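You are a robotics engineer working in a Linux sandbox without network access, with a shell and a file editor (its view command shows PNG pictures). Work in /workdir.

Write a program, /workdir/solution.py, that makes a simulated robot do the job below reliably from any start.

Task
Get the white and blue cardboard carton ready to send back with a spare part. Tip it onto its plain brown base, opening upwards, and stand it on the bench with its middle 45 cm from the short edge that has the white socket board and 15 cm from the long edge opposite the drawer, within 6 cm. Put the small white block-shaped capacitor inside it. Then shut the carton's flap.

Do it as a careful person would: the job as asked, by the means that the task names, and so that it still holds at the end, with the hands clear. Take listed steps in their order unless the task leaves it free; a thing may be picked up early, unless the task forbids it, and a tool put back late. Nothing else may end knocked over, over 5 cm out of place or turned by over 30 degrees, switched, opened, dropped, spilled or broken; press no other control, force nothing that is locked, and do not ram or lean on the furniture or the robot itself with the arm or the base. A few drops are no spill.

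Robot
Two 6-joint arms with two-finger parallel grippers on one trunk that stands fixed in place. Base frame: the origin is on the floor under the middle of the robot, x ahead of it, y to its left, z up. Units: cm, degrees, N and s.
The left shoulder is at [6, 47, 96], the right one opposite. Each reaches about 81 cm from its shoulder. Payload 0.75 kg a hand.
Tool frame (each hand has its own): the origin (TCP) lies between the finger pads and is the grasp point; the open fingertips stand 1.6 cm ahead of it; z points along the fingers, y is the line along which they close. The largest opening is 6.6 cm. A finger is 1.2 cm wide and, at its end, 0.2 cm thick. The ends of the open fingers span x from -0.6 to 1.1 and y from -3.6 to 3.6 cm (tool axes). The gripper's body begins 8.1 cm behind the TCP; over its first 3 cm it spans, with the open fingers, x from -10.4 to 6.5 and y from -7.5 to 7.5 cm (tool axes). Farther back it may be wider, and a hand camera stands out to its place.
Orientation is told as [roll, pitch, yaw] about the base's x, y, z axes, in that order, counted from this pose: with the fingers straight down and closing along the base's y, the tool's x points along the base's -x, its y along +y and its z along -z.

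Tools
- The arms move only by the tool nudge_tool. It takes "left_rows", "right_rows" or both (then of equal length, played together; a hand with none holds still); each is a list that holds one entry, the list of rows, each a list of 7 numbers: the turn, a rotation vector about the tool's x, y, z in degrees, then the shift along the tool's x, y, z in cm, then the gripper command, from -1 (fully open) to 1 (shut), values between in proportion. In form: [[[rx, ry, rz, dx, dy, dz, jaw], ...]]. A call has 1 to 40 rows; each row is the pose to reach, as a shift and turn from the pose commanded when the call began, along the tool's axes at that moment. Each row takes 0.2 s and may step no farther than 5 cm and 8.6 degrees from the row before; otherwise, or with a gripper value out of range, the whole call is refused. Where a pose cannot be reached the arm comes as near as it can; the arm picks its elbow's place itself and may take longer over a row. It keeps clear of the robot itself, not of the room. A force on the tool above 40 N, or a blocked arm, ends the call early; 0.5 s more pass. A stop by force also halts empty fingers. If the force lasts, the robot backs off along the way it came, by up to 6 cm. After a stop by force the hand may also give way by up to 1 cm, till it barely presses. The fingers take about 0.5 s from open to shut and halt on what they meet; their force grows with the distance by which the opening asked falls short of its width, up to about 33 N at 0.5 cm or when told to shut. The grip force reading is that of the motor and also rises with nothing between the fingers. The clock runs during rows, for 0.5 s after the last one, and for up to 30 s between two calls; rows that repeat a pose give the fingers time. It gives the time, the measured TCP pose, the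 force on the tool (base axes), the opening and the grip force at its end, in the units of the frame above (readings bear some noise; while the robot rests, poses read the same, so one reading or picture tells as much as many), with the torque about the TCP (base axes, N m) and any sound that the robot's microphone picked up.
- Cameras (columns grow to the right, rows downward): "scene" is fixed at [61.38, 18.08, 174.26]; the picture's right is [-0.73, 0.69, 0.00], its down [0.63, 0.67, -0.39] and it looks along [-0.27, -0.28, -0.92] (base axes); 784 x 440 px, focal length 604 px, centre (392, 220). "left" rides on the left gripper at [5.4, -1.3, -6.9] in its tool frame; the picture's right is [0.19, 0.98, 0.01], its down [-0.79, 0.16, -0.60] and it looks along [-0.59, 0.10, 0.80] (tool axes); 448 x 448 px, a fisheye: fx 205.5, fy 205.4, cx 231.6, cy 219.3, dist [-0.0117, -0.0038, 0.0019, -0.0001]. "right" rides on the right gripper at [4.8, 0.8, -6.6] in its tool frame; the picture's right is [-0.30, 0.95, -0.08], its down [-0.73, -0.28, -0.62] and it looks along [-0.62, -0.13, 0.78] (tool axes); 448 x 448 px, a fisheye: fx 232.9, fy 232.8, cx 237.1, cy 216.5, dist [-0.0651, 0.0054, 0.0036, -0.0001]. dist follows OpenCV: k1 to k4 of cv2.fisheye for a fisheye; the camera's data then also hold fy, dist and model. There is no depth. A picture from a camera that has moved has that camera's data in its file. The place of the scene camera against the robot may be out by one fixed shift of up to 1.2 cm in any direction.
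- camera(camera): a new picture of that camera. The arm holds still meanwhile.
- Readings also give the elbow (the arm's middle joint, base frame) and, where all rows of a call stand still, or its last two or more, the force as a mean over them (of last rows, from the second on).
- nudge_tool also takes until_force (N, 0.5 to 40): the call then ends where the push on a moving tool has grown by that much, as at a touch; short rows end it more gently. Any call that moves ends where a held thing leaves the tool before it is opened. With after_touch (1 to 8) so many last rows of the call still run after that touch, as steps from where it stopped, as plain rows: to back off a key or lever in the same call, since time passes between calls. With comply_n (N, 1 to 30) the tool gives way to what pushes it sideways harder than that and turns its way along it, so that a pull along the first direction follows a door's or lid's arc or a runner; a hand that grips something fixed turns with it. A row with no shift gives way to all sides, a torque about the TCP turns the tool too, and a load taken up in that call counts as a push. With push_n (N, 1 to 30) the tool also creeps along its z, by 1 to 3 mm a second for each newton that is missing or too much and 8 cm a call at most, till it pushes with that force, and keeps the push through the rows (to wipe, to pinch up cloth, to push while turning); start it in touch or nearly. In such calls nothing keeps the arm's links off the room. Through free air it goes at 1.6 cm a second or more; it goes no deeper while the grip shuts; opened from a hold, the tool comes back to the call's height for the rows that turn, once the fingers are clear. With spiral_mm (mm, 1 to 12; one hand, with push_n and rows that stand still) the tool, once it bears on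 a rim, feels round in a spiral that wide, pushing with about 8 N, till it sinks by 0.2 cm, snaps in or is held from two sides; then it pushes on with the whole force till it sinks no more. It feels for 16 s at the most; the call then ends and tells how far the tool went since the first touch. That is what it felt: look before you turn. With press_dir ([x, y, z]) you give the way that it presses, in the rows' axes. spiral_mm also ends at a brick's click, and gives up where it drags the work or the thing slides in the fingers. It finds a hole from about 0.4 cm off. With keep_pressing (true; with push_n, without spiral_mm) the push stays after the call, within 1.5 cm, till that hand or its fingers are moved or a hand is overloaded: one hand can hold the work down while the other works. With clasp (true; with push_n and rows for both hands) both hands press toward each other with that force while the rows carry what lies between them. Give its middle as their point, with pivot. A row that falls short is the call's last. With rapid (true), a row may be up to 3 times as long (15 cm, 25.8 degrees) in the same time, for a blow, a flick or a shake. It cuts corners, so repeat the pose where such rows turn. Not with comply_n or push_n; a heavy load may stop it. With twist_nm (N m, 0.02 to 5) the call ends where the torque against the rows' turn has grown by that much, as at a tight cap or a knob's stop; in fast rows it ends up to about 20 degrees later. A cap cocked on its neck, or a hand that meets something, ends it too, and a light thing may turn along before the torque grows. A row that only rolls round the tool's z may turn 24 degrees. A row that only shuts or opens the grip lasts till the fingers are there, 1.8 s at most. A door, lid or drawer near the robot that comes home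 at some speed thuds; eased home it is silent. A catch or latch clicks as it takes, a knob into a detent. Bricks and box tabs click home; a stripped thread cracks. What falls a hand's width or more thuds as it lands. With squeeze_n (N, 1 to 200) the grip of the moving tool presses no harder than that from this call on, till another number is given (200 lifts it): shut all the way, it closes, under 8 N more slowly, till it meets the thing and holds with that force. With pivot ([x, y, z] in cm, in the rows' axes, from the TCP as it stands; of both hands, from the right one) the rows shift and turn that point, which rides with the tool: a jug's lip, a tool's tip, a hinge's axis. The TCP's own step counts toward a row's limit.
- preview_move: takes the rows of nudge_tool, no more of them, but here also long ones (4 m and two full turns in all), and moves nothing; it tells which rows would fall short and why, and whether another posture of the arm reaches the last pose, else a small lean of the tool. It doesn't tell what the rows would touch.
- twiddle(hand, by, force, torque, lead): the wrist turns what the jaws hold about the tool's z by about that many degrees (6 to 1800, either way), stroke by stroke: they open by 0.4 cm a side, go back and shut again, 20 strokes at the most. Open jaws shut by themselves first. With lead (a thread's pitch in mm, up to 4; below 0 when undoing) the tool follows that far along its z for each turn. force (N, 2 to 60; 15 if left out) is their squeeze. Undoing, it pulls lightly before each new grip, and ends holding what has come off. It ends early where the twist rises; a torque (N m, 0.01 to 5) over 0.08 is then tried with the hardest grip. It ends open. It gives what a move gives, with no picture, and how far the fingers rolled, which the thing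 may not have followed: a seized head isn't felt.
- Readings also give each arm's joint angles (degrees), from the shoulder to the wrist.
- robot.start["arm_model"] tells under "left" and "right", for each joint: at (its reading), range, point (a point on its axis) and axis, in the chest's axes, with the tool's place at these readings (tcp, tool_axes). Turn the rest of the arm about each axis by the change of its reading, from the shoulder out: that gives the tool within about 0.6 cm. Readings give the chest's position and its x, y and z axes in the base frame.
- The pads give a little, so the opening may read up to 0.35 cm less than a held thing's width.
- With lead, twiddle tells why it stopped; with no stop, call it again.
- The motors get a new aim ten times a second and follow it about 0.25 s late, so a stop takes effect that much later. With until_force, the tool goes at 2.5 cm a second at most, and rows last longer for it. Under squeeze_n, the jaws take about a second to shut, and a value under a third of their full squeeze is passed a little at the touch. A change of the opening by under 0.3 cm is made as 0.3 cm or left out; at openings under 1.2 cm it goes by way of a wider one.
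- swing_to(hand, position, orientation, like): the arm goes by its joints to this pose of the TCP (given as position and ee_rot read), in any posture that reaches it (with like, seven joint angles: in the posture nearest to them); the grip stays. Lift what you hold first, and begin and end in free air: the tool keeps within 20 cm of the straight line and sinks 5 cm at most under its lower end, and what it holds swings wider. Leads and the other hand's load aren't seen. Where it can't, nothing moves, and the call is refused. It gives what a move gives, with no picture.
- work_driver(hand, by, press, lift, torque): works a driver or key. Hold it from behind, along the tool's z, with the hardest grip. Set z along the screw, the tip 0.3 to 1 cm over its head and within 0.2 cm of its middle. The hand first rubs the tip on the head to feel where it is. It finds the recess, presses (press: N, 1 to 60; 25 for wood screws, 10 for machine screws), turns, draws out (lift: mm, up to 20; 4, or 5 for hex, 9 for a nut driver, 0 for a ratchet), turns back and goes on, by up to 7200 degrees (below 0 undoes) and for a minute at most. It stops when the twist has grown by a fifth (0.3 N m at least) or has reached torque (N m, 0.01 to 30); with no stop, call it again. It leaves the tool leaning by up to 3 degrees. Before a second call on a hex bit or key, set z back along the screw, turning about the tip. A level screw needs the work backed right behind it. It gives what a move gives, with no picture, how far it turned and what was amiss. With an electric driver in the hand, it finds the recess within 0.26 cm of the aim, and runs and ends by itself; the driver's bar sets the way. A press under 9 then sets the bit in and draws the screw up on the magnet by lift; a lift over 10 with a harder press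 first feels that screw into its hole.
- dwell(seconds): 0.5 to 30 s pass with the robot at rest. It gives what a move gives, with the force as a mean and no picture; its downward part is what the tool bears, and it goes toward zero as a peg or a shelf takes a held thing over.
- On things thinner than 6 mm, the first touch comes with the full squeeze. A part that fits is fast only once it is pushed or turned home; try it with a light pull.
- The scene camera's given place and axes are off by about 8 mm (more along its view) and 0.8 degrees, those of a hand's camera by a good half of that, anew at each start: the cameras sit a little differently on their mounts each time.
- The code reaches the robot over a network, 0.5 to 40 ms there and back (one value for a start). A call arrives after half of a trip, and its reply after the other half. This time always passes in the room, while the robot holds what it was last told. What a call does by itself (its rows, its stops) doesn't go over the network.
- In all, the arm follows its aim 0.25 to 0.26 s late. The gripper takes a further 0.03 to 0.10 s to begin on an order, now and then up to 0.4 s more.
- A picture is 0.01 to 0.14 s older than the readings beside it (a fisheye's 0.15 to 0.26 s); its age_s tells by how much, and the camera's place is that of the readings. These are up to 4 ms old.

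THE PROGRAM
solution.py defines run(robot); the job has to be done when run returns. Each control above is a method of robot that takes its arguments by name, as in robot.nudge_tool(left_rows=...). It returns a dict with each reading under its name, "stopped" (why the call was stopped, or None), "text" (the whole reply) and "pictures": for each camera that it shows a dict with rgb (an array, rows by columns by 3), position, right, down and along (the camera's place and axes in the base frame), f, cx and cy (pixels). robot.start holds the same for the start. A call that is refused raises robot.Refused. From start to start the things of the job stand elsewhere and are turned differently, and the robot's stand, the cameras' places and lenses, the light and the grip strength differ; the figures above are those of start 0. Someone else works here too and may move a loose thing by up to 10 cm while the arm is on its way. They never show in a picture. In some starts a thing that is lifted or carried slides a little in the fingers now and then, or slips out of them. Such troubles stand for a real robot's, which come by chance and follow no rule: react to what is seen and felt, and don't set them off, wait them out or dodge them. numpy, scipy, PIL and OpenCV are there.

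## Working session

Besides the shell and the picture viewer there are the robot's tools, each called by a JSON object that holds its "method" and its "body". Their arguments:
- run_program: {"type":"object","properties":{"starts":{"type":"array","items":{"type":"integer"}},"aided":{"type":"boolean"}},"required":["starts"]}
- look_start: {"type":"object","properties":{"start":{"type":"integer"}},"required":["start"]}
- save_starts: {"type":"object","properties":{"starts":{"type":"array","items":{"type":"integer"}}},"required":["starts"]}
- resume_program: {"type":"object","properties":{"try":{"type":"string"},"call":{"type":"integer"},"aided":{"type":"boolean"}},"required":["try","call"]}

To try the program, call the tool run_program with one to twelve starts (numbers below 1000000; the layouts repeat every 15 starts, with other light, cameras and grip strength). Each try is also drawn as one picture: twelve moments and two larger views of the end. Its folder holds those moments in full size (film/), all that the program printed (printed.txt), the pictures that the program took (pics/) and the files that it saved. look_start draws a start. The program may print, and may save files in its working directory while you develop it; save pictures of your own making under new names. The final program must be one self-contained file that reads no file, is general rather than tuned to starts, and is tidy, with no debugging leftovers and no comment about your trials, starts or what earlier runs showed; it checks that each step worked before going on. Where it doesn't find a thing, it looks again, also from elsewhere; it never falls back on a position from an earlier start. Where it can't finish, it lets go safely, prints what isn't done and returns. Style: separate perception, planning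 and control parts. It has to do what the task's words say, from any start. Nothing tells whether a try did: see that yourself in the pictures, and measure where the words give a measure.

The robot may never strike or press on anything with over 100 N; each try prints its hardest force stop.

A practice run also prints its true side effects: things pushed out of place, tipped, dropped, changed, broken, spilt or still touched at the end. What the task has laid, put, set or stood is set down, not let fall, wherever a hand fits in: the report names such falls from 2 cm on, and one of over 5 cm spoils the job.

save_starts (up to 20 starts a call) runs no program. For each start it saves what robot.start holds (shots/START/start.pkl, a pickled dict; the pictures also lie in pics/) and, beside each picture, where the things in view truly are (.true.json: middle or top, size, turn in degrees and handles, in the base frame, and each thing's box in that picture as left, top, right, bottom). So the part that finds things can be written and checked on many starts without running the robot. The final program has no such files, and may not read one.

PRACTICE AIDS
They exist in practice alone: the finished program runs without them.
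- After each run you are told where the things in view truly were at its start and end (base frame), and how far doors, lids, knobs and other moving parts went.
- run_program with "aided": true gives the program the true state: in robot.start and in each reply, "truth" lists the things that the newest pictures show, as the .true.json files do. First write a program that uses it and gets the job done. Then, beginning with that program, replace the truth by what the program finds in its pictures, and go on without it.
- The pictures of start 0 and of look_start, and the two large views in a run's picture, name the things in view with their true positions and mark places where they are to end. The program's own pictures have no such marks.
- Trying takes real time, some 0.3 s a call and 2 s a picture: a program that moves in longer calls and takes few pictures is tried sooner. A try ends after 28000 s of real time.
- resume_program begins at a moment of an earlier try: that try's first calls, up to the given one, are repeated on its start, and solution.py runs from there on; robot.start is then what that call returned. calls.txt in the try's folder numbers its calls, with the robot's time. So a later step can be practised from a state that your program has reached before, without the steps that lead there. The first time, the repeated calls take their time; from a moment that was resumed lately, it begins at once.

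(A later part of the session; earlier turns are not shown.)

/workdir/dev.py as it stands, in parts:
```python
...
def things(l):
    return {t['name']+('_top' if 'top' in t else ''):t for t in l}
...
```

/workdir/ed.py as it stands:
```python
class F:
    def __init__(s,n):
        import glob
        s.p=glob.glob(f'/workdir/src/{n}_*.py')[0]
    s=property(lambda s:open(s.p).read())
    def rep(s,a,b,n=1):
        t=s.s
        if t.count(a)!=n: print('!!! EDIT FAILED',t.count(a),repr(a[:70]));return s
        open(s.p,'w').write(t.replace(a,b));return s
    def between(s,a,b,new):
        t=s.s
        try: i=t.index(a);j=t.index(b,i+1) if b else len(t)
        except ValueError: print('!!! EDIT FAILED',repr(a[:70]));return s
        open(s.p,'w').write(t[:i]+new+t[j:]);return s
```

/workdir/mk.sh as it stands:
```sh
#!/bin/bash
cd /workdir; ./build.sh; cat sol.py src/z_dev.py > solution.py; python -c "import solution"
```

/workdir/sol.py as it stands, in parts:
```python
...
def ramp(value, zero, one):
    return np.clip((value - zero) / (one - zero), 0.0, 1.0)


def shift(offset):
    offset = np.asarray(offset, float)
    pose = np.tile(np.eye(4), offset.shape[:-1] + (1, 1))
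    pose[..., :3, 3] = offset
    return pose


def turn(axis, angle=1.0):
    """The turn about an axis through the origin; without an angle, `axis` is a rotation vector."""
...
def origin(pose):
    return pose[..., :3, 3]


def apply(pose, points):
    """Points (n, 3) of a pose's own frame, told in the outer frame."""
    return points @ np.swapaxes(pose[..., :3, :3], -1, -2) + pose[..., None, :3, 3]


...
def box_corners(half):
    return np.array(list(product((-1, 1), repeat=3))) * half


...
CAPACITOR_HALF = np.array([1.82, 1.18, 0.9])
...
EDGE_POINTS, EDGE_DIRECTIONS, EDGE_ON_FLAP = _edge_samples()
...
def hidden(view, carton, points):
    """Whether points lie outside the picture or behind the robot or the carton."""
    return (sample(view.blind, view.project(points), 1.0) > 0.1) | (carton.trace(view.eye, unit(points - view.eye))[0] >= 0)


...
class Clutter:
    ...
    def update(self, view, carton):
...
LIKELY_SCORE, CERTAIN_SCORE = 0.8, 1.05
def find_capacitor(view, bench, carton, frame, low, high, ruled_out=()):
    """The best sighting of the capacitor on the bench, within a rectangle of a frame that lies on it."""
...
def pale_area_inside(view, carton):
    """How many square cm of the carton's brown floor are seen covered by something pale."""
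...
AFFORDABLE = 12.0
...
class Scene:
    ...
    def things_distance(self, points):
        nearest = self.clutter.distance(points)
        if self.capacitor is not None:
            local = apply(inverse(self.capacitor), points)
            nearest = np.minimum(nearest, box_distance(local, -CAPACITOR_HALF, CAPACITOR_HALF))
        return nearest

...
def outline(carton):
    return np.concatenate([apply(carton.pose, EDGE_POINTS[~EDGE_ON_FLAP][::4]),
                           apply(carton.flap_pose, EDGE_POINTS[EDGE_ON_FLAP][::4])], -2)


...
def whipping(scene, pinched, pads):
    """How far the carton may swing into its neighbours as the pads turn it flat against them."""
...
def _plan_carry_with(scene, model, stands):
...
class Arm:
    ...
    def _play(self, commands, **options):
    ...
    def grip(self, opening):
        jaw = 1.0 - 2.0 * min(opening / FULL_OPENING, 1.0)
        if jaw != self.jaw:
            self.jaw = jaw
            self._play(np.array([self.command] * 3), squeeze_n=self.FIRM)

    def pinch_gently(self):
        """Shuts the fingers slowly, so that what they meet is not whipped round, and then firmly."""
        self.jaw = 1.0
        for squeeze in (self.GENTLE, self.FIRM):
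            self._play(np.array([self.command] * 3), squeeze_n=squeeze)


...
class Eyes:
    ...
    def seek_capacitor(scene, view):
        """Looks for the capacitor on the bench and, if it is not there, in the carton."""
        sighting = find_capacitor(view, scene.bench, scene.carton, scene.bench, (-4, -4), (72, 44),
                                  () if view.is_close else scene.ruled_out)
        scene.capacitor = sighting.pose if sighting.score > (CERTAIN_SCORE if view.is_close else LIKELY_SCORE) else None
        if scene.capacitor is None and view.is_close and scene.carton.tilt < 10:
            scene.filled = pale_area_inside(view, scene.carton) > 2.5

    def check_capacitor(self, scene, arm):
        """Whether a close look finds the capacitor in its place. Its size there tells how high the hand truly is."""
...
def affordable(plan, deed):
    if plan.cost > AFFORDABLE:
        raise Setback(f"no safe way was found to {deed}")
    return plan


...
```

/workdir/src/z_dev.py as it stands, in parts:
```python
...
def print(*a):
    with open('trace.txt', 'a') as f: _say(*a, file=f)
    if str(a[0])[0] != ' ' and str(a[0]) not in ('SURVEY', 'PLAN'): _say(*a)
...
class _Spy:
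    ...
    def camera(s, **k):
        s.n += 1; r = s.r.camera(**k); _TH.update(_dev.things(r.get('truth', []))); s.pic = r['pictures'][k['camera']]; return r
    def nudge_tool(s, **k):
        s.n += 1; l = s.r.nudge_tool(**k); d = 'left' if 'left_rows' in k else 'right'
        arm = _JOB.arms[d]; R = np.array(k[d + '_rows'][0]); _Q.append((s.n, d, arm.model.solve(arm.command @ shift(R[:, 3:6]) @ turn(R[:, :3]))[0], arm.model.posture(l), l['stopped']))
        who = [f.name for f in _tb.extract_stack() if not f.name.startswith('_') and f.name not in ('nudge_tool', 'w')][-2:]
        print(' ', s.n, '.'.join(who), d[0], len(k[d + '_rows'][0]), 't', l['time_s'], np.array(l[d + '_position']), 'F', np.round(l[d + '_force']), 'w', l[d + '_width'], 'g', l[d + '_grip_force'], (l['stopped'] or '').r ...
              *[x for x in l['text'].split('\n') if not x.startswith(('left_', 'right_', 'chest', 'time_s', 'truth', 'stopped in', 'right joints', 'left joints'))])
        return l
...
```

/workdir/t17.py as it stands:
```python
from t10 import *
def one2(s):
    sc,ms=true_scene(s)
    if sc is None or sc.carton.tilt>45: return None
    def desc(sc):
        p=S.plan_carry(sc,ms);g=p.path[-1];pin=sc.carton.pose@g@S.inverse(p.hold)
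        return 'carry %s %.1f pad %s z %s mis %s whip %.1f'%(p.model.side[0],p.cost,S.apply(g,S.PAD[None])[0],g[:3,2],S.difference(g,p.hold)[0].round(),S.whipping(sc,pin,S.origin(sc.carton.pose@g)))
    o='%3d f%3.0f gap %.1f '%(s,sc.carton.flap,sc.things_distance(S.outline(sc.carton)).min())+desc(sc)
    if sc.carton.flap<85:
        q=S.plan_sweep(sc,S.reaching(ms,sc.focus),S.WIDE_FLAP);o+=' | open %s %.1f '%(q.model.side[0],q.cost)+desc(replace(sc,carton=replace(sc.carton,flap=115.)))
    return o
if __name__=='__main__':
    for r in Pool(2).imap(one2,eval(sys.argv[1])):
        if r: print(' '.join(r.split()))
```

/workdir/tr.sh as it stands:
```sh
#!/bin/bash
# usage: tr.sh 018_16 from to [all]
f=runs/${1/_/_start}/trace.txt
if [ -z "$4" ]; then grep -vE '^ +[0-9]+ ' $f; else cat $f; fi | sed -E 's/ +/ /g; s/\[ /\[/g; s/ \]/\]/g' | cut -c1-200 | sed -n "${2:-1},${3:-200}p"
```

```bash
cd /workdir && ./tr.sh 021_19 1 48 | cut -c1-150; grep pinch runs/021_start19/trace.txt
```

```text
PLAN take a look left 0.1 z [0.1 -0.3 -1.]
 refit 2 [99. 100. 98. 100.] [41.3 5. 79.1] tilt 0.3 flap 68.8 | true low 75.0 tilt 0.8 flap 68.6 err [1.1 0.1 -0.3][-0.1 0.4 0.6] mis [-0.2 0.9 1.3] 
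 bench 2 (array([26.1, 23.2, 75.7]), np.float64(0.09))
 cap 3 1.32 True [31.5 -0.3 76.6] [0. 0. 1.] err [-0.2 0.8 -0.1] yaw 0 tilt 0
SURVEY 3 [41.3 5. 79.1] tilt 0.4 flap 68.7 | true low 75.0 tilt 0.8 flap 68.6 err [1.1 0.2 -0.2][-0.1 0.4 0.6] bench 75.7 miss 26.5 cup [9. 19.] fille
PLAN open the flap wider left 0.5 z [-0.7 -0. -0.7]
 refit 5 [99. 100. 100. 78.] [41.4 5. 79.1] tilt 0.4 flap 68.6 | true low 75.0 tilt 0.8 flap 68.6 err [1.1 0.1 -0.3][-0. 0.4 0.6] mis [0.2 1.9 1.5] [0
 refit 7 [99. 90. 100. 62.] [41.3 5. 79.1] tilt 0.3 flap 68.7 | true low 75.0 tilt 0.8 flap 68.6 err [1.1 0.1 -0.3][-0.1 0.4 0.6] mis [-0. 2.2 1.4] [0
 cap 8 0.75 False [70.1 23.4 77.5] [-1. 0. 0.] err [38.3 24.4 0.9] yaw -24 tilt 0
SURVEY 8 [41.4 5.2 79.1] tilt 0.2 flap 122.0 | true low 75.0 tilt 0.8 flap 120.2 err [0.6 -0.1 -0.3][0. 0.6 0.6] bench 75.7 miss 26.6 cup [9. 19.] fil
PLAN carry the carton right 0.9 z [0.3 -0.1 -1.]
 refit 10 [100. 85. 100. 67.] [41.3 5.1 79.1] tilt 0.1 flap 122.0 | true low 75.0 tilt 0.8 flap 120.2 err [0.7 -0.1 -0.1][-0.1 0.5 0.6] mis [0.1 -0.3 
 refit 12 [99. 84. 100. 60.] [41.3 5.1 79.1] tilt 0.0 flap 122.4 | true low 75.0 tilt 0.8 flap 120.2 err [0.7 0. -0.2][-0.1 0.5 0.6] mis [-0.7 -0.6 0.
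 refit 14 [99. 82. 100. 27.] [41.3 5.1 79.1] tilt 0.1 flap 122.7 | true low 75.0 tilt 0.8 flap 120.2 err [0.6 0. -0.1][-0.1 0.5 0.6] mis [-1. -0.3 0.2
 refit 16 [99. 84. 100. 27.] [40.3 2.1 82.4] tilt 0.5 flap 133.7 | true low 78.3 tilt 0.6 flap 131.3 err [-0.1 -0.1 0.][0. 0.5 0.6] mis [-0.4 -1. 0.8]
 refit 18 [99. 59. 100. 26.] [39.6 -20.8 83.6] tilt 3.0 flap 133.7 | true low 79.7 tilt 1.2 flap 131.4 err [1.5 1.2 -0.7][-0.3 0.8 0.3] mis [0.5 0.7 0
 refit 20 [100. 60. 100. 28.] [40.2 -21.7 81.1] tilt 1.3 flap 131.6 | true low 77.0 tilt 1.2 flap 131.5 err [-0.2 -0.1 0.6][-0.1 0.8 0.5] mis [-0.1 -0
 cap 21 0.79 False [47.5 12.6 77.5] [-1. 0. 0.] err [25.5 12.6 71.1] yaw 116 tilt 90
SURVEY 21 [40. -21.5 79.1] tilt 0.2 flap 131.7 | true low 75.0 tilt 0.4 flap 131.8 err [0.4 0.1 -0.][-0.1 0.7 0.6] bench 75.7 miss 1.9 cup [9. 19.] fi
PLAN take a look right 0.1 z [-0. -0.4 -0.9]
 refit 23 [100. 50. 100. 94.] [40. -21.5 79.1] tilt 0.1 flap 132.2 | true low 75.0 tilt 0.4 flap 131.8 err [0.2 -0.1 0.][-0.1 0.7 0.6] mis [-0.4 0.4 0
 cap 23 0.75 False [70.8 -15.1 77.5] [-1. 0. 0.] err [48.8 -15.1 71.1] yaw 80 tilt 90
 pale 0.0
PLAN take a look left 0.1 z [-0. -0.3 -0.9]
 refit 25 [100. 77. 100. 44.] [40. -21.5 79.1] tilt 0.2 flap 131.7 | true low 75.0 tilt 0.4 flap 131.8 err [0.4 0.1 -0.][-0.1 0.7 0.6] mis [-0.2 1.8 1
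 cap 25 0.59 False [28.6 15. 76.8] [0. 1. 0.] err [6.5 14.9 70.4] yaw 68 tilt 90
 pale 0.0
PLAN take a look right 0.1 z [0. 0.2 -1.]
 refit 27 [99. 56. 100. 86.] [40. -21.5 79.1] tilt 0.2 flap 131.9 | true low 75.0 tilt 0.4 flap 131.8 err [0.4 0.1 -0.2][-0.1 0.7 0.6] mis [-0.2 0.3 0
 cap 27 0.76 False [56.3 -27.5 76.6] [0. 0. 1.] err [34.3 -27.5 70.1] yaw 20 tilt 90
 pale 0.0
PLAN take a look right 0.1 z [0.3 0.3 -0.9]
 refit 29 [100. 15. 100. 73.] [40. -21.5 79.1] tilt 0.0 flap 130.9 | true low 75.0 tilt 0.4 flap 131.8 err [0.4 -0.1 0.2][-0.1 0.7 0.6] mis [-0.1 0.3 
 cap 29 0.71 False [56.7 -26.7 76.6] [0. 0. 1.] err [34.7 -26.7 70.1] yaw -172 tilt 90
 pale 0.0
Setback: the capacitor was not found.
 cap 30 0.80 False [47.5 12.6 77.5] [-1. 0. 0.] err [25.5 12.6 71.1] yaw 116 tilt 90
SURVEY 30 [40. -21.5 79.1] tilt 0.2 flap 131.6 | true low 75.0 tilt 0.4 flap 131.8 err [0.4 0.1 -0.][-0.1 0.7 0.6] bench 75.7 miss 1.9 cup [9. 19.] fi
PLAN take a look right 0.1 z [-0. -0.4 -0.9]
 refit 32 [100. 50. 100. 92.] [40. -21.5 79.1] tilt 0.1 flap 132.1 | true low 75.0 tilt 0.4 flap 131.8 err [0.3 -0.1 0.][-0.1 0.7 0.6] mis [-0.2 0.4 0
 cap 32 0.68 False [70.2 22.3 76.6] [0. 0. -1.] err [48.1 22.2 70.1] yaw 68 tilt 90
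 pale 0.0
PLAN take a look left 0.1 z [-0. -0.3 -0.9]
 refit 34 [100. 77. 100. 43.] [40. -21.5 79.1] tilt 0.2 flap 131.7 | true low 75.0 tilt 0.4 flap 131.8 err [0.3 0.1 -0.][-0.1 0.7 0.6] mis [-0.3 1.5 1
 cap 34 0.61 False [29.1 14.1 77.5] [-1. 0. 0.] err [7.1 14.1 71.1] yaw 152 tilt 90
 pale 0.0
PLAN take a look right 0.1 z [0. 0.2 -1.]
 refit 36 [99. 56. 100. 87.] [40. -21.5 79.1] tilt 0.2 flap 131.9 | true low 75.0 tilt 0.4 flap 131.8 err [0.4 0.1 -0.2][-0.1 0.7 0.6] mis [-0.2 0.4 0
  34 stand_carton.pinch_gently r 3 t 73.6 [33.1  6.8 81.1] F [ -7. -11.   4.] w 0.04 g 26.5  heard: thud, thud
  35 stand_carton.pinch_gently r 3 t 74.7 [33.1  6.8 81.1] F [ -5. -11.   2.] w 0.04 g 27.0 
```

View /workdir/runs/021_start19/film.png

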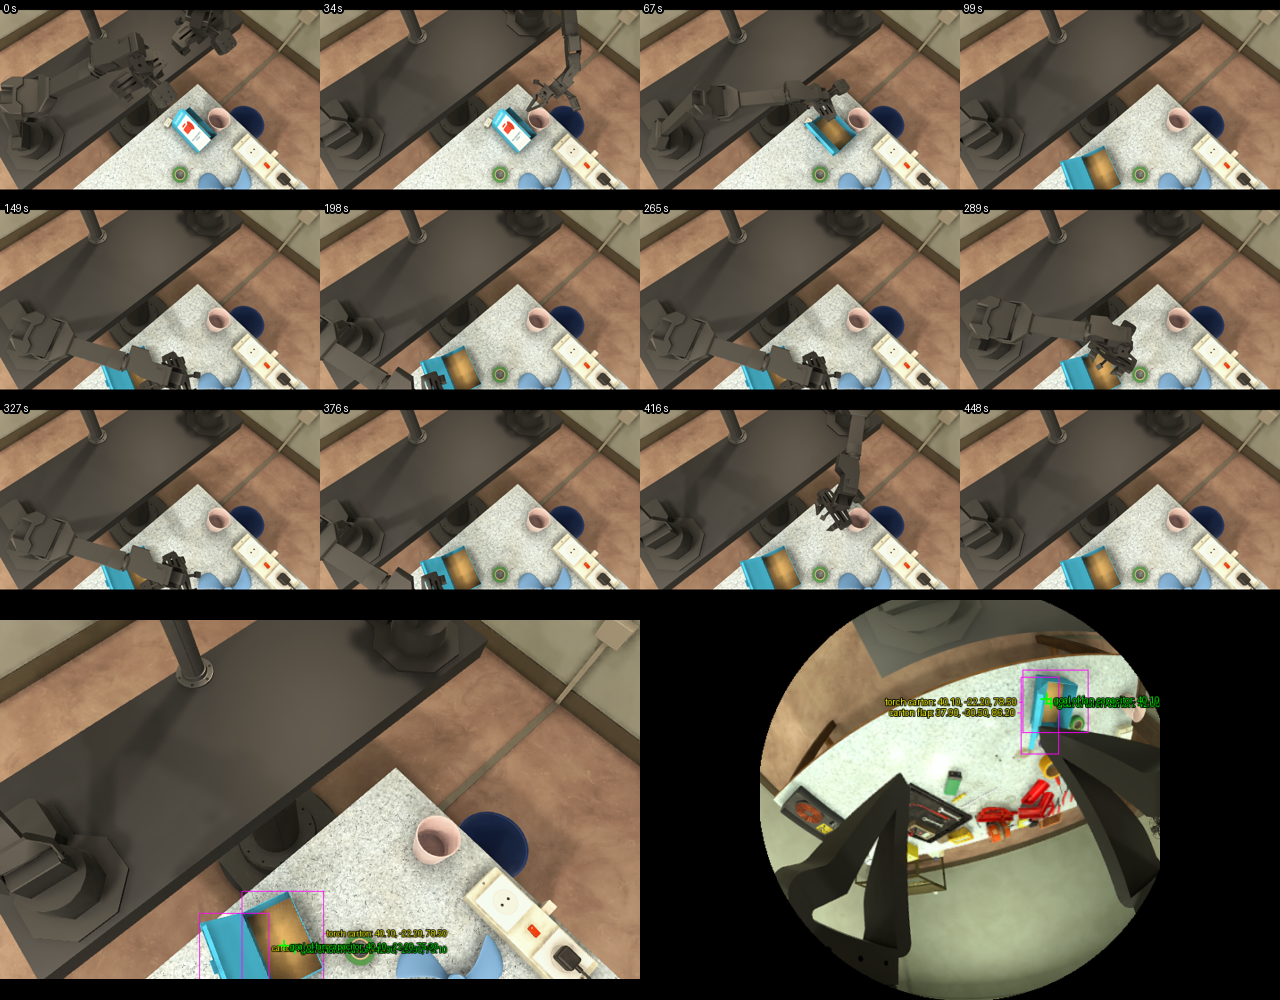

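```bash
cd /workdir && cat > solution.py <<'EOF'
import sys,time
sys.path.insert(0,'/workdir')
import dev
def run(robot):
    def n(rows,**k):
        return robot.nudge_tool(right_rows=[rows],**k)
    j=lambda w:1-2*w/6.6
    r=robot.preview_move(right_rows=[[[0,0,0,0,0,0,-1]]]);print([k for k in r][:6])
    sg=1
    for sq in (200,20,6,1):
        o=[]
        for w in (6.6,4,2,1,.6):
            t=n([[0,0,0,0,0,0,j(w)]]*2,squeeze_n=200)['time_s'];sg=-sg
            r=n([[0,0,0,.3*sg,0,0,1]],squeeze_n=sq);o.append((w,round(r['time_s']-t,1),r['right_width'],r['right_grip_force']))
        print(sq,o)
    o=[]
    for w in (2,1.5,1.2,.9,.6,.45,.3,.1,0):
        r=n([[0,0,0,0,0,0,j(w)]],squeeze_n=200);o.append((w,r['time_s'],r['right_width']))
    print(o)
EOF
```

```text
(no output)
```

{"method": "run_program", "body": {"starts": [0], "aided": true}}

```text
start 0: the program ran to its end; ended at 63 s after 50 calls; force stops 0; side effects: none; picture: runs/022_start0/film.png
truly, at the start (base frame, cm): torch carton middle [45.8, 5.2, 79.3], turned 141.0 degrees; bench back strip top [81.7, -27.6, 75.8], turned 141.0 degrees; fan capacitor middle [48.7, -10.8, 76.7], turned 112.0 degrees; torch carton top [45.8, 5.2, 76.0], turned 141.0 degrees; carton flap middle [49.0, 2.5, 88.2], turned to 81.7 degrees (shut 0.0, open 150.0); plastic cup middle [36.9, 12.2, 80.4], turned 176.0 degrees
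truly, at the end (base frame, cm): torch carton middle [45.8, 5.2, 79.3], turned 141.0 degrees; bench back strip top [81.7, -27.6, 75.8], turned 141.0 degrees; fan capacitor middle [48.7, -10.8, 76.7], turned 112.0 degrees; torch carton top [45.8, 5.2, 76.0], turned 141.0 degrees; carton flap middle [49.0, 2.5, 88.2], turned to 81.7 degrees (shut 0.0, open 150.0); plastic cup middle [36.9, 12.2, 80.4], turned 176.0 degrees
truly, parts that move: carton flap turns from 0 (shut) to 150 (open) degrees: 81.7 at the start, 81.7 to 81.7 on the way, 81.7 at the end
['stopped', 'text', 'every row is in reach', 'truth', 'pictures']
200 [(6.6, 1.2, 0.0, 25.9), (4, 1.2, 0.0, 25.5), (2, 1.3, 0.0, 25.7), (1, 0.7, 0.0, 25.6), (0.6, 1.2, 0.0, 26.0)]
20 [(6.6, 1.3, 3.12, 0.0), (4, 1.4, 0.42, 0.0), (2, 1.3, 0.0, 0.1), (1, 1.2, 0.0, 19.0), (0.6, 0.7, 0.0, 6.0)]
6 [(6.6, 0.7, 5.64, 0.0), (4, 1.2, 2.44, 0.0), (2, 0.7, 1.13, 0.1), (1, 0.7, 0.0, 13.3), (0.6, 0.7, 0.0, 6.9)]
1 [(6.6, 1.3, 4.98, 0.0), (4, 1.4, 2.09, 0.1), (2, 1.2, 0.0, 8.6), (1, 0.7, 0.0, 18.8), (0.6, 0.7, 0.0, 6.7)]
[(2, 55.1, 2.0), (1.5, 56.1, 1.5), (1.2, 56.8, 1.2), (0.9, 58.0, 0.99), (0.6, 59.4, 0.57), (0.45, 60.1, 0.57), (0.3, 61.3, 0.24), (0.1, 62.6, 0.0), (0, 63.3, 0.0)]
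```

```bash
cd /workdir && sed -n 30,37p runs/021_start19/calls.txt | cut -c1-120; cat > exp.py <<'EOF'
import sys,time
sys.path.insert(0,'/workdir')
import dev
def run(robot):
    j=lambda w:1-2*w/6.6
    for w in SEQ:
        r=robot.nudge_tool(right_rows=[[[0,0,0,0,0,0,j(w)]]*2]);th=dev.things(robot.camera(camera='scene')['truth']+robot.camera(camera='right')['truth'])
        print(w,r['time_s'],r['right_width'],r['right_grip_force'],th['torch carton']['yaw'],th['torch carton'].get('tilt'),th['carton flap']['now'],th.get('fan capacitor',{}).get('centre'),'thud' in r['text'])
EOF
(cat exp.py; echo "SEQ=(1.2,.7,.3,0)") > solution.py
```

```text
30 67.1 s camera
31 69.7 s nudge_tool
32 69.8 s camera
33 70.0 s camera
34 73.6 s nudge_tool
35 74.7 s nudge_tool
36 76.5 s nudge_tool
37 76.5 s camera
```

{"method": "resume_program", "body": {"try": "021_start19", "call": 33, "aided": true}}

```text
start 19: the program ran to its end; ended at 75 s after 12 calls; force stops 0; side effects: torch box is still touched; picture: runs/023_start19/film.png
truly, at the start (base frame, cm): torch carton middle [41.4, 4.6, 78.5], turned 91.0 degrees; bench back strip top [40.0, -44.0, 75.1], turned 91.0 degrees; fan capacitor middle [31.8, -1.5, 76.0], turned 108.0 degrees; torch carton top [41.4, 4.6, 75.3], turned 91.0 degrees; carton flap middle [41.4, 1.6, 87.1], turned to 68.6 degrees (shut 0.0, open 150.0); plastic cup middle [45.1, 14.5, 79.6], turned 89.0 degrees
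truly, at the end (base frame, cm): torch carton middle [40.6, 3.0, 78.6], turned 79.0 degrees; bench back strip top [40.0, -44.0, 75.1], turned 91.0 degrees; fan capacitor middle [28.8, -2.0, 76.0], turned 119.0 degrees; torch carton top [40.6, 3.0, 75.3], turned 79.0 degrees; carton flap middle [39.1, -4.9, 86.6], turned to 124.4 degrees (shut 0.0, open 150.0); plastic cup middle [45.1, 14.5, 79.6], turned 89.0 degrees; insulating tape middle [50.9, -11.4, 76.1], turned 73.0 degrees; fan rotor middle [67.3, -0.7, 76.8], turned -172.0 degrees; spirit pad tin middle [56.2, -23.6, 76.1], turned 67.0 degrees; iron mains switch middle [70.7, 16.9, 78.5], turned to -12.0 degrees (shut -12.0, open 12.0)
truly, parts that move: carton flap turns from 0 (shut) to 150 (open) degrees: 68.6 at the start, 68.6 to 124.4 on the way, 124.4 at the end; iron mains switch turns from -12 (shut) to 12 (open) degrees: -12 at the start, -12 to -12 on the way, -12 at the end
1.2 71.1 1.22 0.1 91.0 0 120.2 [31.8, -1.5, 76.0] False
0.7 72.1 0.61 0.1 91.0 0 120.3 [31.8, -1.5, 76.0] False
0.3 73.9 0.23 0.9 85.0 0 121.2 [31.5, -1.6, 76.0] False
0 74.9 0.0 33.3 79.0 0 124.4 [28.8, -2.0, 76.0] False
```

```bash
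cd /workdir && (cat exp.py; echo "SEQ=(.7,.05,0)") > solution.py
```

```text
(no output)
```

{"method": "resume_program", "body": {"try": "021_start19", "call": 33, "aided": true}}

```text
start 19: the program ran to its end; ended at 73 s after 9 calls; force stops 0; side effects: torch box is still touched; picture: runs/024_start19/film.png
truly, at the start (base frame, cm): torch carton middle [41.4, 4.6, 78.5], turned 91.0 degrees; bench back strip top [40.0, -44.0, 75.1], turned 91.0 degrees; fan capacitor middle [31.8, -1.5, 76.0], turned 108.0 degrees; torch carton top [41.4, 4.6, 75.3], turned 91.0 degrees; carton flap middle [41.4, 1.6, 87.1], turned to 68.6 degrees (shut 0.0, open 150.0); plastic cup middle [45.1, 14.5, 79.6], turned 89.0 degrees
truly, at the end (base frame, cm): torch carton middle [40.6, 3.1, 78.6], turned 79.0 degrees; fan capacitor middle [27.6, -2.1, 76.0], turned 117.0 degrees; torch carton top [40.6, 3.1, 75.3], turned 79.0 degrees; carton flap middle [39.0, -5.0, 86.5], turned to 126.4 degrees (shut 0.0, open 150.0); plastic cup middle [45.1, 14.5, 79.6], turned 89.0 degrees; insulating tape middle [50.9, -11.4, 76.1], turned 73.0 degrees; fan rotor middle [67.3, -0.7, 76.8], turned -172.0 degrees; iron mains switch middle [70.7, 16.9, 78.5], turned to -12.0 degrees (shut -12.0, open 12.0); tape roll middle [66.3, -22.1, 77.4], turned 134.0 degrees
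truly, parts that move: carton flap turns from 0 (shut) to 150 (open) degrees: 68.6 at the start, 68.6 to 126.4 on the way, 126.4 at the end; iron mains switch turns from -12 (shut) to 12 (open) degrees: -12 at the start, -12 to -12 on the way, -12 at the end
0.7 71.1 0.61 0.1 91.0 0 120.3 [31.8, -1.5, 76.0] False
0.05 72.1 0.0 32.7 79.0 0 126.4 [27.6, -2.1, 76.0] False
0 73.1 0.0 32.9 79.0 0 126.4 [27.6, -2.1, 76.0] False
```

```bash
cd /workdir && cat > e1.py <<'EOF'
from ed import F
F('f').rep("    def _play(self, commands, **options):","    def _play(self, commands):").rep("""[rows.tolist()]}, **options)""","""[rows.tolist()]})""").between("            self._play(np.array([self.command] * 3), squeeze_n=self.FIRM)",None,"""            self._play(np.array([self.command] * 3))

    def pinch_card(self):
        \"\"\"Shuts the fingers by steps, so that they whip the card round less.\"\"\"
        for opening in (0.7, 0.3, 0.0):
            self.grip(opening)
""").rep("""    GENTLE, FIRM = 6.0, 200.0               # limits of the grip, in N
""","")
F('e').between("def whipping(","def _plan_carry_with(",'''def whipping(scene, pinched, pads):
    """How near the carton may swing to its neighbours as the pads turn it flat against them."""
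    def closeness(poses):
        return ramp(scene.things_distance(outline(replace(scene.carton, pose=poses))), 2.0, -2.0) ** 2

    after = np.maximum(*(closeness(shift(pads) @ turn(Z, doubt) @ shift(-pads) @ pinched) for doubt in (-3.0, 3.0)))
    return 24 * np.maximum(after - closeness(scene.carton.pose), 0.0).max(-1)


''').rep("""    return np.concatenate([apply(carton.pose, EDGE_POINTS[~EDGE_ON_FLAP][::4]),""","""    return np.concatenate([carton.corners, apply(carton.pose, EDGE_POINTS[~EDGE_ON_FLAP][::4]),""")
F('d').rep("0.8, 1.05","0.8, 1.0")
g=F('g')
g.rep("arm.pinch_gently()","arm.pinch_card()")
g.between("    def seek_capacitor(","    def check_capacitor(",'''    def seek_capacitor(scene, view):
        """Looks for the capacitor on the bench and, if it is not there, in the carton.
        While its last place is hidden, it is taken to lie there still."""
        sighting = find_capacitor(view, scene.bench, scene.carton, scene.bench, (-4, -4), (72, 44),
                                  () if view.is_close else scene.ruled_out)
        if sighting.score > CERTAIN_SCORE:
            scene.capacitor = sighting.pose
        elif scene.capacitor is None or not hidden(view, scene.carton, capacitor_corners(scene.capacitor[None])).any():
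            scene.capacitor = sighting.pose if sighting.score > LIKELY_SCORE and not view.is_close else None
        if scene.capacitor is None and view.is_close and scene.carton.tilt < 10:
            scene.filled = pale_area_inside(view, scene.carton) > 2.5

''').rep("sighting.score < 0.75 or","sighting.score < CERTAIN_SCORE or").rep("apply(sighting.pose, box_corners(CAPACITOR_HALF))","capacitor_corners(sighting.pose)")
g.rep('''            scene.ruled_out += (origin(scene.capacitor),)
''','''            scene.rule_out_capacitor()
''').rep('''        arm = self.arms[affordable(pick, "take the capacitor").model.side]
''','''        if pick.cost > AFFORDABLE:
            scene.rule_out_capacitor()
        arm = self.arms[affordable(pick, "take the capacitor").model.side]
''').rep('''        scene.clutter.update(views[1], scene.carton)
''','''        scene.clutter.update(views[1], scene.carton)
        self.eyes.seek_capacitor(scene, views[1])
''')
F('e').rep('''    def lowered(self, carton):''','''    def rule_out_capacitor(self):
        self.ruled_out += (origin(self.capacitor),)
        self.capacitor = None

    def lowered(self, carton):''').rep("apply(load, box_corners(CAPACITOR_HALF))","capacitor_corners(load)")
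F('a').rep('''POINTING_DOWN = turn''','''def capacitor_corners(pose):
    return apply(pose, box_corners(CAPACITOR_HALF))


POINTING_DOWN = turn''')
EOF
python e1.py; ./mk.sh; python t17.py "[4,19,34,49,25,40,55,70,17,47,8,2]" | sed -E 's/ z \[[^]]*\]//g'
```

```text
4 f 94 gap 0.5 carry r 5.0 pad [2.2 7.9 0.7] mis [12. -0. 0.] whip 2.6
19 f 69 gap 0.7 carry l 7.1 pad [-0. 7.9 1.6] mis [12. 1. 12.] whip 1.6 | open l 0.5 carry r 3.7 pad [0. 7.9 1.5] mis [12. 1. 12.] whip 1.6
34 f 97 gap 0.6 carry l 2.3 pad [-1.2 7.9 1.6] mis [12. 1. 12.] whip 0.3
49 f 97 gap 0.6 carry l 2.0 pad [-1.2 7.9 1.6] mis [12. 1. 12.] whip 0.3
25 f 72 gap 2.2 carry l 5.5 pad [-1.2 7.9 1.6] mis [12. -0. 0.] whip 0.9 | open l 0.8 carry l 4.1 pad [4.9 4.5 1.6] mis [ 0. -12. 0.] whip 0.7
40 f 88 gap 1.0 carry l 6.9 pad [4.9 4.5 1.6] mis [ 1. -12. 12.] whip 0.0
55 f 74 gap 2.2 carry l 6.4 pad [-1.2 7.9 1.6] mis [12. -0. 0.] whip 0.8 | open l 0.8 carry l 4.2 pad [4.9 4.5 1.6] mis [ 0. -12. 0.] whip 0.7
70 f 63 gap 0.9 carry l 4.9 pad [-0. 7.9 1.6] mis [12. 1. 12.] whip 0.0 | open l 0.6 carry r 1.9 pad [2.2 7.9 1.6] mis [12. 1. 12.] whip 0.0
17 f 82 gap 1.8 carry r 2.6 pad [4.9 2.2 0.8] mis [ 0. -12. 0.] whip 1.8 | open l 0.5 carry r 1.1 pad [4.9 2.2 0.8] mis [0. 0. 0.] whip 0.7
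47 f 65 gap 1.8 carry r 4.0 pad [-0. 7.9 0.8] mis [12. -0. 0.] whip 1.9 | open l 0.7 carry r 2.3 pad [-1.2 7.9 0.8] mis [12. 1. 12.] whip 0.2
8 f 65 gap 1.2 carry r 2.3 pad [-0. 7.9 0.8] mis [12. -0. 0.] whip 1.1 | open l 0.7 carry r 1.0 pad [1.2 7.9 0.7] mis [ 0. -0. 12.] whip 0.0
2 f 95 gap 1.8 carry r 1.6 pad [4.9 2.2 0.8] mis [0. 0. 0.] whip 0.6
```

{"method": "run_program", "body": {"starts": [19,4,40,3,10,38], "aided": true}}

```text
start 19: the program ran to its end; ended at 255 s after 148 calls; force stops 0; side effects: none; picture: runs/025_start19/film.png
truly, at the start (base frame, cm): torch carton middle [41.4, 4.6, 78.5], turned 91.0 degrees; bench back strip top [40.0, -44.0, 75.1], turned 91.0 degrees; fan capacitor middle [31.8, -1.5, 76.0], turned 108.0 degrees; torch carton top [41.4, 4.6, 75.3], turned 91.0 degrees; carton flap middle [41.4, 1.6, 87.1], turned to 68.6 degrees (shut 0.0, open 150.0); plastic cup middle [45.1, 14.5, 79.6], turned 89.0 degrees
truly, at the end (base frame, cm): torch carton middle [39.7, -22.5, 78.5], turned 76.0 degrees; bench back strip top [40.0, -44.0, 75.1], turned 91.0 degrees; fan capacitor middle [38.9, -24.5, 76.2], turned 76.0 degrees; carton flap middle [39.8, -22.0, 82.0], turned to -0.0 degrees (shut 0.0, open 150.0)
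truly, parts that move: carton flap turns from 0 (shut) to 150 (open) degrees: 68.6 at the start, -0 to 124.2 on the way, -0 at the end; iron mains switch turns from -12 (shut) to 12 (open) degrees: -12 at the start, -12 to -12 on the way, -12 at the end
Setback: stopped in row 3 (right hand): the held thing left the tool; the commanded pose is now the measured one.
The carton stands packed and shut at its place.
real 271

start 4: the program ran to its end; ended at 209 s after 121 calls; force stops 0; side effects: none; picture: runs/025_start4/film.png
truly, at the start (base frame, cm): torch carton middle [41.4, 4.7, 78.7], turned 91.0 degrees; bench back strip top [40.0, -44.0, 75.2], turned 91.0 degrees; fan capacitor middle [31.8, -1.5, 76.1], turned 108.0 degrees; torch carton top [41.4, 4.7, 75.4], turned 91.0 degrees; carton flap middle [41.5, -0.7, 87.6], turned to 94.1 degrees (shut 0.0, open 150.0); plastic cup middle [45.1, 14.4, 79.8], turned 89.0 degrees
truly, at the end (base frame, cm): torch carton middle [41.8, -22.0, 78.7], turned 76.0 degrees; bench back strip top [40.0, -44.0, 75.2], turned 91.0 degrees; fan capacitor middle [41.0, -24.1, 76.3], turned 78.0 degrees; torch carton top [41.8, -22.0, 75.4], turned 76.0 degrees; carton flap middle [41.9, -21.6, 82.1], turned to -0.0 degrees (shut 0.0, open 150.0)
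truly, parts that move: carton flap turns from 0 (shut) to 150 (open) degrees: 94.1 at the start, -0 to 113.2 on the way, -0 at the end; iron mains switch turns from -12 (shut) to 12 (open) degrees: -12 at the start, -12 to -12 on the way, -12 at the end
The carton stands packed and shut at its place.
real 220

start 40: the program ran to its end; ended at 205 s after 115 calls; force stops 0; side effects: none; picture: runs/025_start40/film.png
truly, at the start (base frame, cm): torch carton middle [54.0, -1.7, 78.5], turned 50.0 degrees; bench back strip top [20.9, -37.2, 75.1], turned 50.0 degrees; fan capacitor middle [36.7, -3.8, 76.0], turned -160.0 degrees; torch carton top [54.0, -1.7, 75.3], turned 50.0 degrees; carton flap middle [51.0, -5.3, 87.5], turned to 87.7 degrees (shut 0.0, open 150.0)
truly, at the end (base frame, cm): torch carton middle [33.5, -19.7, 78.5], turned 50.0 degrees; bench back strip top [20.9, -37.2, 75.1], turned 50.0 degrees; fan capacitor middle [31.7, -21.2, 76.2], turned 54.0 degrees; carton flap middle [33.7, -19.4, 82.0], turned to -0.0 degrees (shut 0.0, open 150.0); green battery middle [25.9, -60.7, 76.6], turned 38.0 degrees
truly, parts that move: carton flap turns from 0 (shut) to 150 (open) degrees: 87.7 at the start, -0 to 115.1 on the way, -0 at the end; iron mains switch turns from -12 (shut) to 12 (open) degrees: -12 at the start, -12 to -12 on the way, -12 at the end
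The carton stands packed and shut at its place.
real 223

start 3: the program ran to its end; ended at 350 s after 190 calls; force stops 0; side effects: fan capacitor was let fall 2 cm into its place; picture: runs/025_start3/film.png
truly, at the start (base frame, cm): torch carton middle [55.5, -4.4, 81.3], turned 54.0 degrees; bench back strip top [81.4, -34.5, 75.3], turned 136.0 degrees; fan capacitor middle [50.1, -14.7, 76.2], turned 16.0 degrees; torch carton top [53.5, -1.8, 81.2], turned 54.0 degrees; carton flap middle [60.7, -11.9, 76.4], turned to 92.7 degrees (shut 0.0, open 150.0); plastic cup middle [48.2, 8.4, 79.8], turned 79.0 degrees
truly, at the end (base frame, cm): torch carton middle [65.2, -19.9, 78.7], turned 135.0 degrees; bench back strip top [81.4, -34.5, 75.3], turned 136.0 degrees; fan capacitor middle [67.5, -20.7, 76.4], turned 137.0 degrees; torch carton top [65.2, -19.9, 75.5], turned 135.0 degrees; carton flap middle [64.8, -19.6, 82.2], turned to -0.0 degrees (shut 0.0, open 150.0)
truly, parts that move: carton flap turns from 0 (shut) to 150 (open) degrees: 92.7 at the start, -0 to 114.1 on the way, -0 at the end; iron mains switch turns from -12 (shut) to 12 (open) degrees: -12 at the start, -12 to -12 on the way, -12 at the end
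Setback: the carton is not where it was seen.
Setback: stopped in row 3 (right hand): the held thing left the tool; the commanded pose is now the measured one.
Setback: stopped in row 2 (right hand): the held thing left the tool; the commanded pose is now the measured one.
Setback: the arm fell short of its aim.
Setback: the arm fell short of its aim.
The carton stands packed and shut at its place.
real 368

start 10: the program ran to its end; ended at 332 s after 202 calls; force stops 4, the hardest at 45 N; side effects: none; picture: runs/025_start10/film.png
truly, at the start (base frame, cm): torch carton middle [35.7, 71.1, 79.6], turned 140.0 degrees; bench back strip top [71.2, 38.0, 76.2], turned 140.0 degrees; fan capacitor middle [37.8, 53.9, 77.1], turned -70.0 degrees; torch carton top [35.7, 71.1, 76.3], turned 140.0 degrees; carton flap middle [38.2, 69.0, 88.3], turned to 72.5 degrees (shut 0.0, open 150.0)
truly, at the end (base frame, cm): torch carton middle [55.4, 52.0, 79.6], turned 80.0 degrees; bench back strip top [71.2, 38.0, 76.2], turned 140.0 degrees; carton flap middle [55.5, 52.5, 83.1], turned to -0.0 degrees (shut 0.0, open 150.0)
truly, parts that move: carton flap turns from 0 (shut) to 150 (open) degrees: 72.5 at the start, -0 to 123.1 on the way, -0 at the end; iron mains switch turns from -12 (shut) to 12 (open) degrees: -12 at the start, -12 to -12 on the way, -12 at the end
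Setback: stopped in row 1 (left hand): the force on the tool passed its limit at 40 N (the readings are from after the stop); the commanded pose is now the measured one.
Setback: stopped in row 1 (left hand): the force on the tool passed its limit at 45 N (the readings are from after the stop); the commanded pose is now the measured one.
Setback: stopped in row 1 (left hand): the force on the tool passed its limit at 45 N (the readings are from after the stop); the commanded pose is now the measured one.
Setback: stopped in row 1 (left hand): the force on the tool passed its limit at 44 N (the readings are from after the stop); the commanded pose is now the measured one.
The carton stands packed and shut at its place.
real 332

start 38: the program ran to its end; ended at 192 s after 113 calls; force stops 0; side effects: none; picture: runs/025_start38/film.png
truly, at the start (base frame, cm): torch carton middle [34.0, -31.5, 79.0], turned 90.0 degrees; bench back strip top [31.7, -80.0, 75.6], turned 90.0 degrees; fan capacitor middle [27.6, -39.4, 76.5], turned -22.0 degrees; torch carton top [34.0, -31.5, 75.7], turned 90.0 degrees; carton flap middle [34.0, -34.4, 87.5], turned to 68.6 degrees (shut 0.0, open 150.0); plastic cup middle [34.4, -20.5, 80.1], turned 65.0 degrees; top left small parts cabinet drawer middle [25.9, 91.3, 113.0], slid to 0.0 (shut 0.0, open 12.5); top second small parts cabinet drawer middle [35.6, 91.3, 113.0], slid to 0.0 (shut 0.0, open 12.5)
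truly, at the end (base frame, cm): torch carton middle [32.3, -58.2, 79.0], turned 90.0 degrees; bench back strip top [31.7, -80.0, 75.6], turned 90.0 degrees; carton flap middle [32.3, -57.7, 82.4], turned to -0.0 degrees (shut 0.0, open 150.0); top left small parts cabinet drawer middle [25.9, 91.3, 113.0], slid to 0.0 (shut 0.0, open 12.5)
truly, parts that move: carton flap turns from 0 (shut) to 150 (open) degrees: 68.6 at the start, -0 to 111.7 on the way, -0 at the end; top left small parts cabinet drawer slides from 0 (shut) to 125 (open) mm: 0 at the start, 0 to 0 on the way, 0 at the end; top second small parts cabinet drawer slides from 0 (shut) to 125 (open) mm: 0 at the start, 0 to 0 on the way, 0 at the end; iron mains switch turns from -12 (shut) to 12 (open) degrees: -12 at the start, -12 to -12 on the way, -12 at the end
The carton stands packed and shut at its place.
real 201
```

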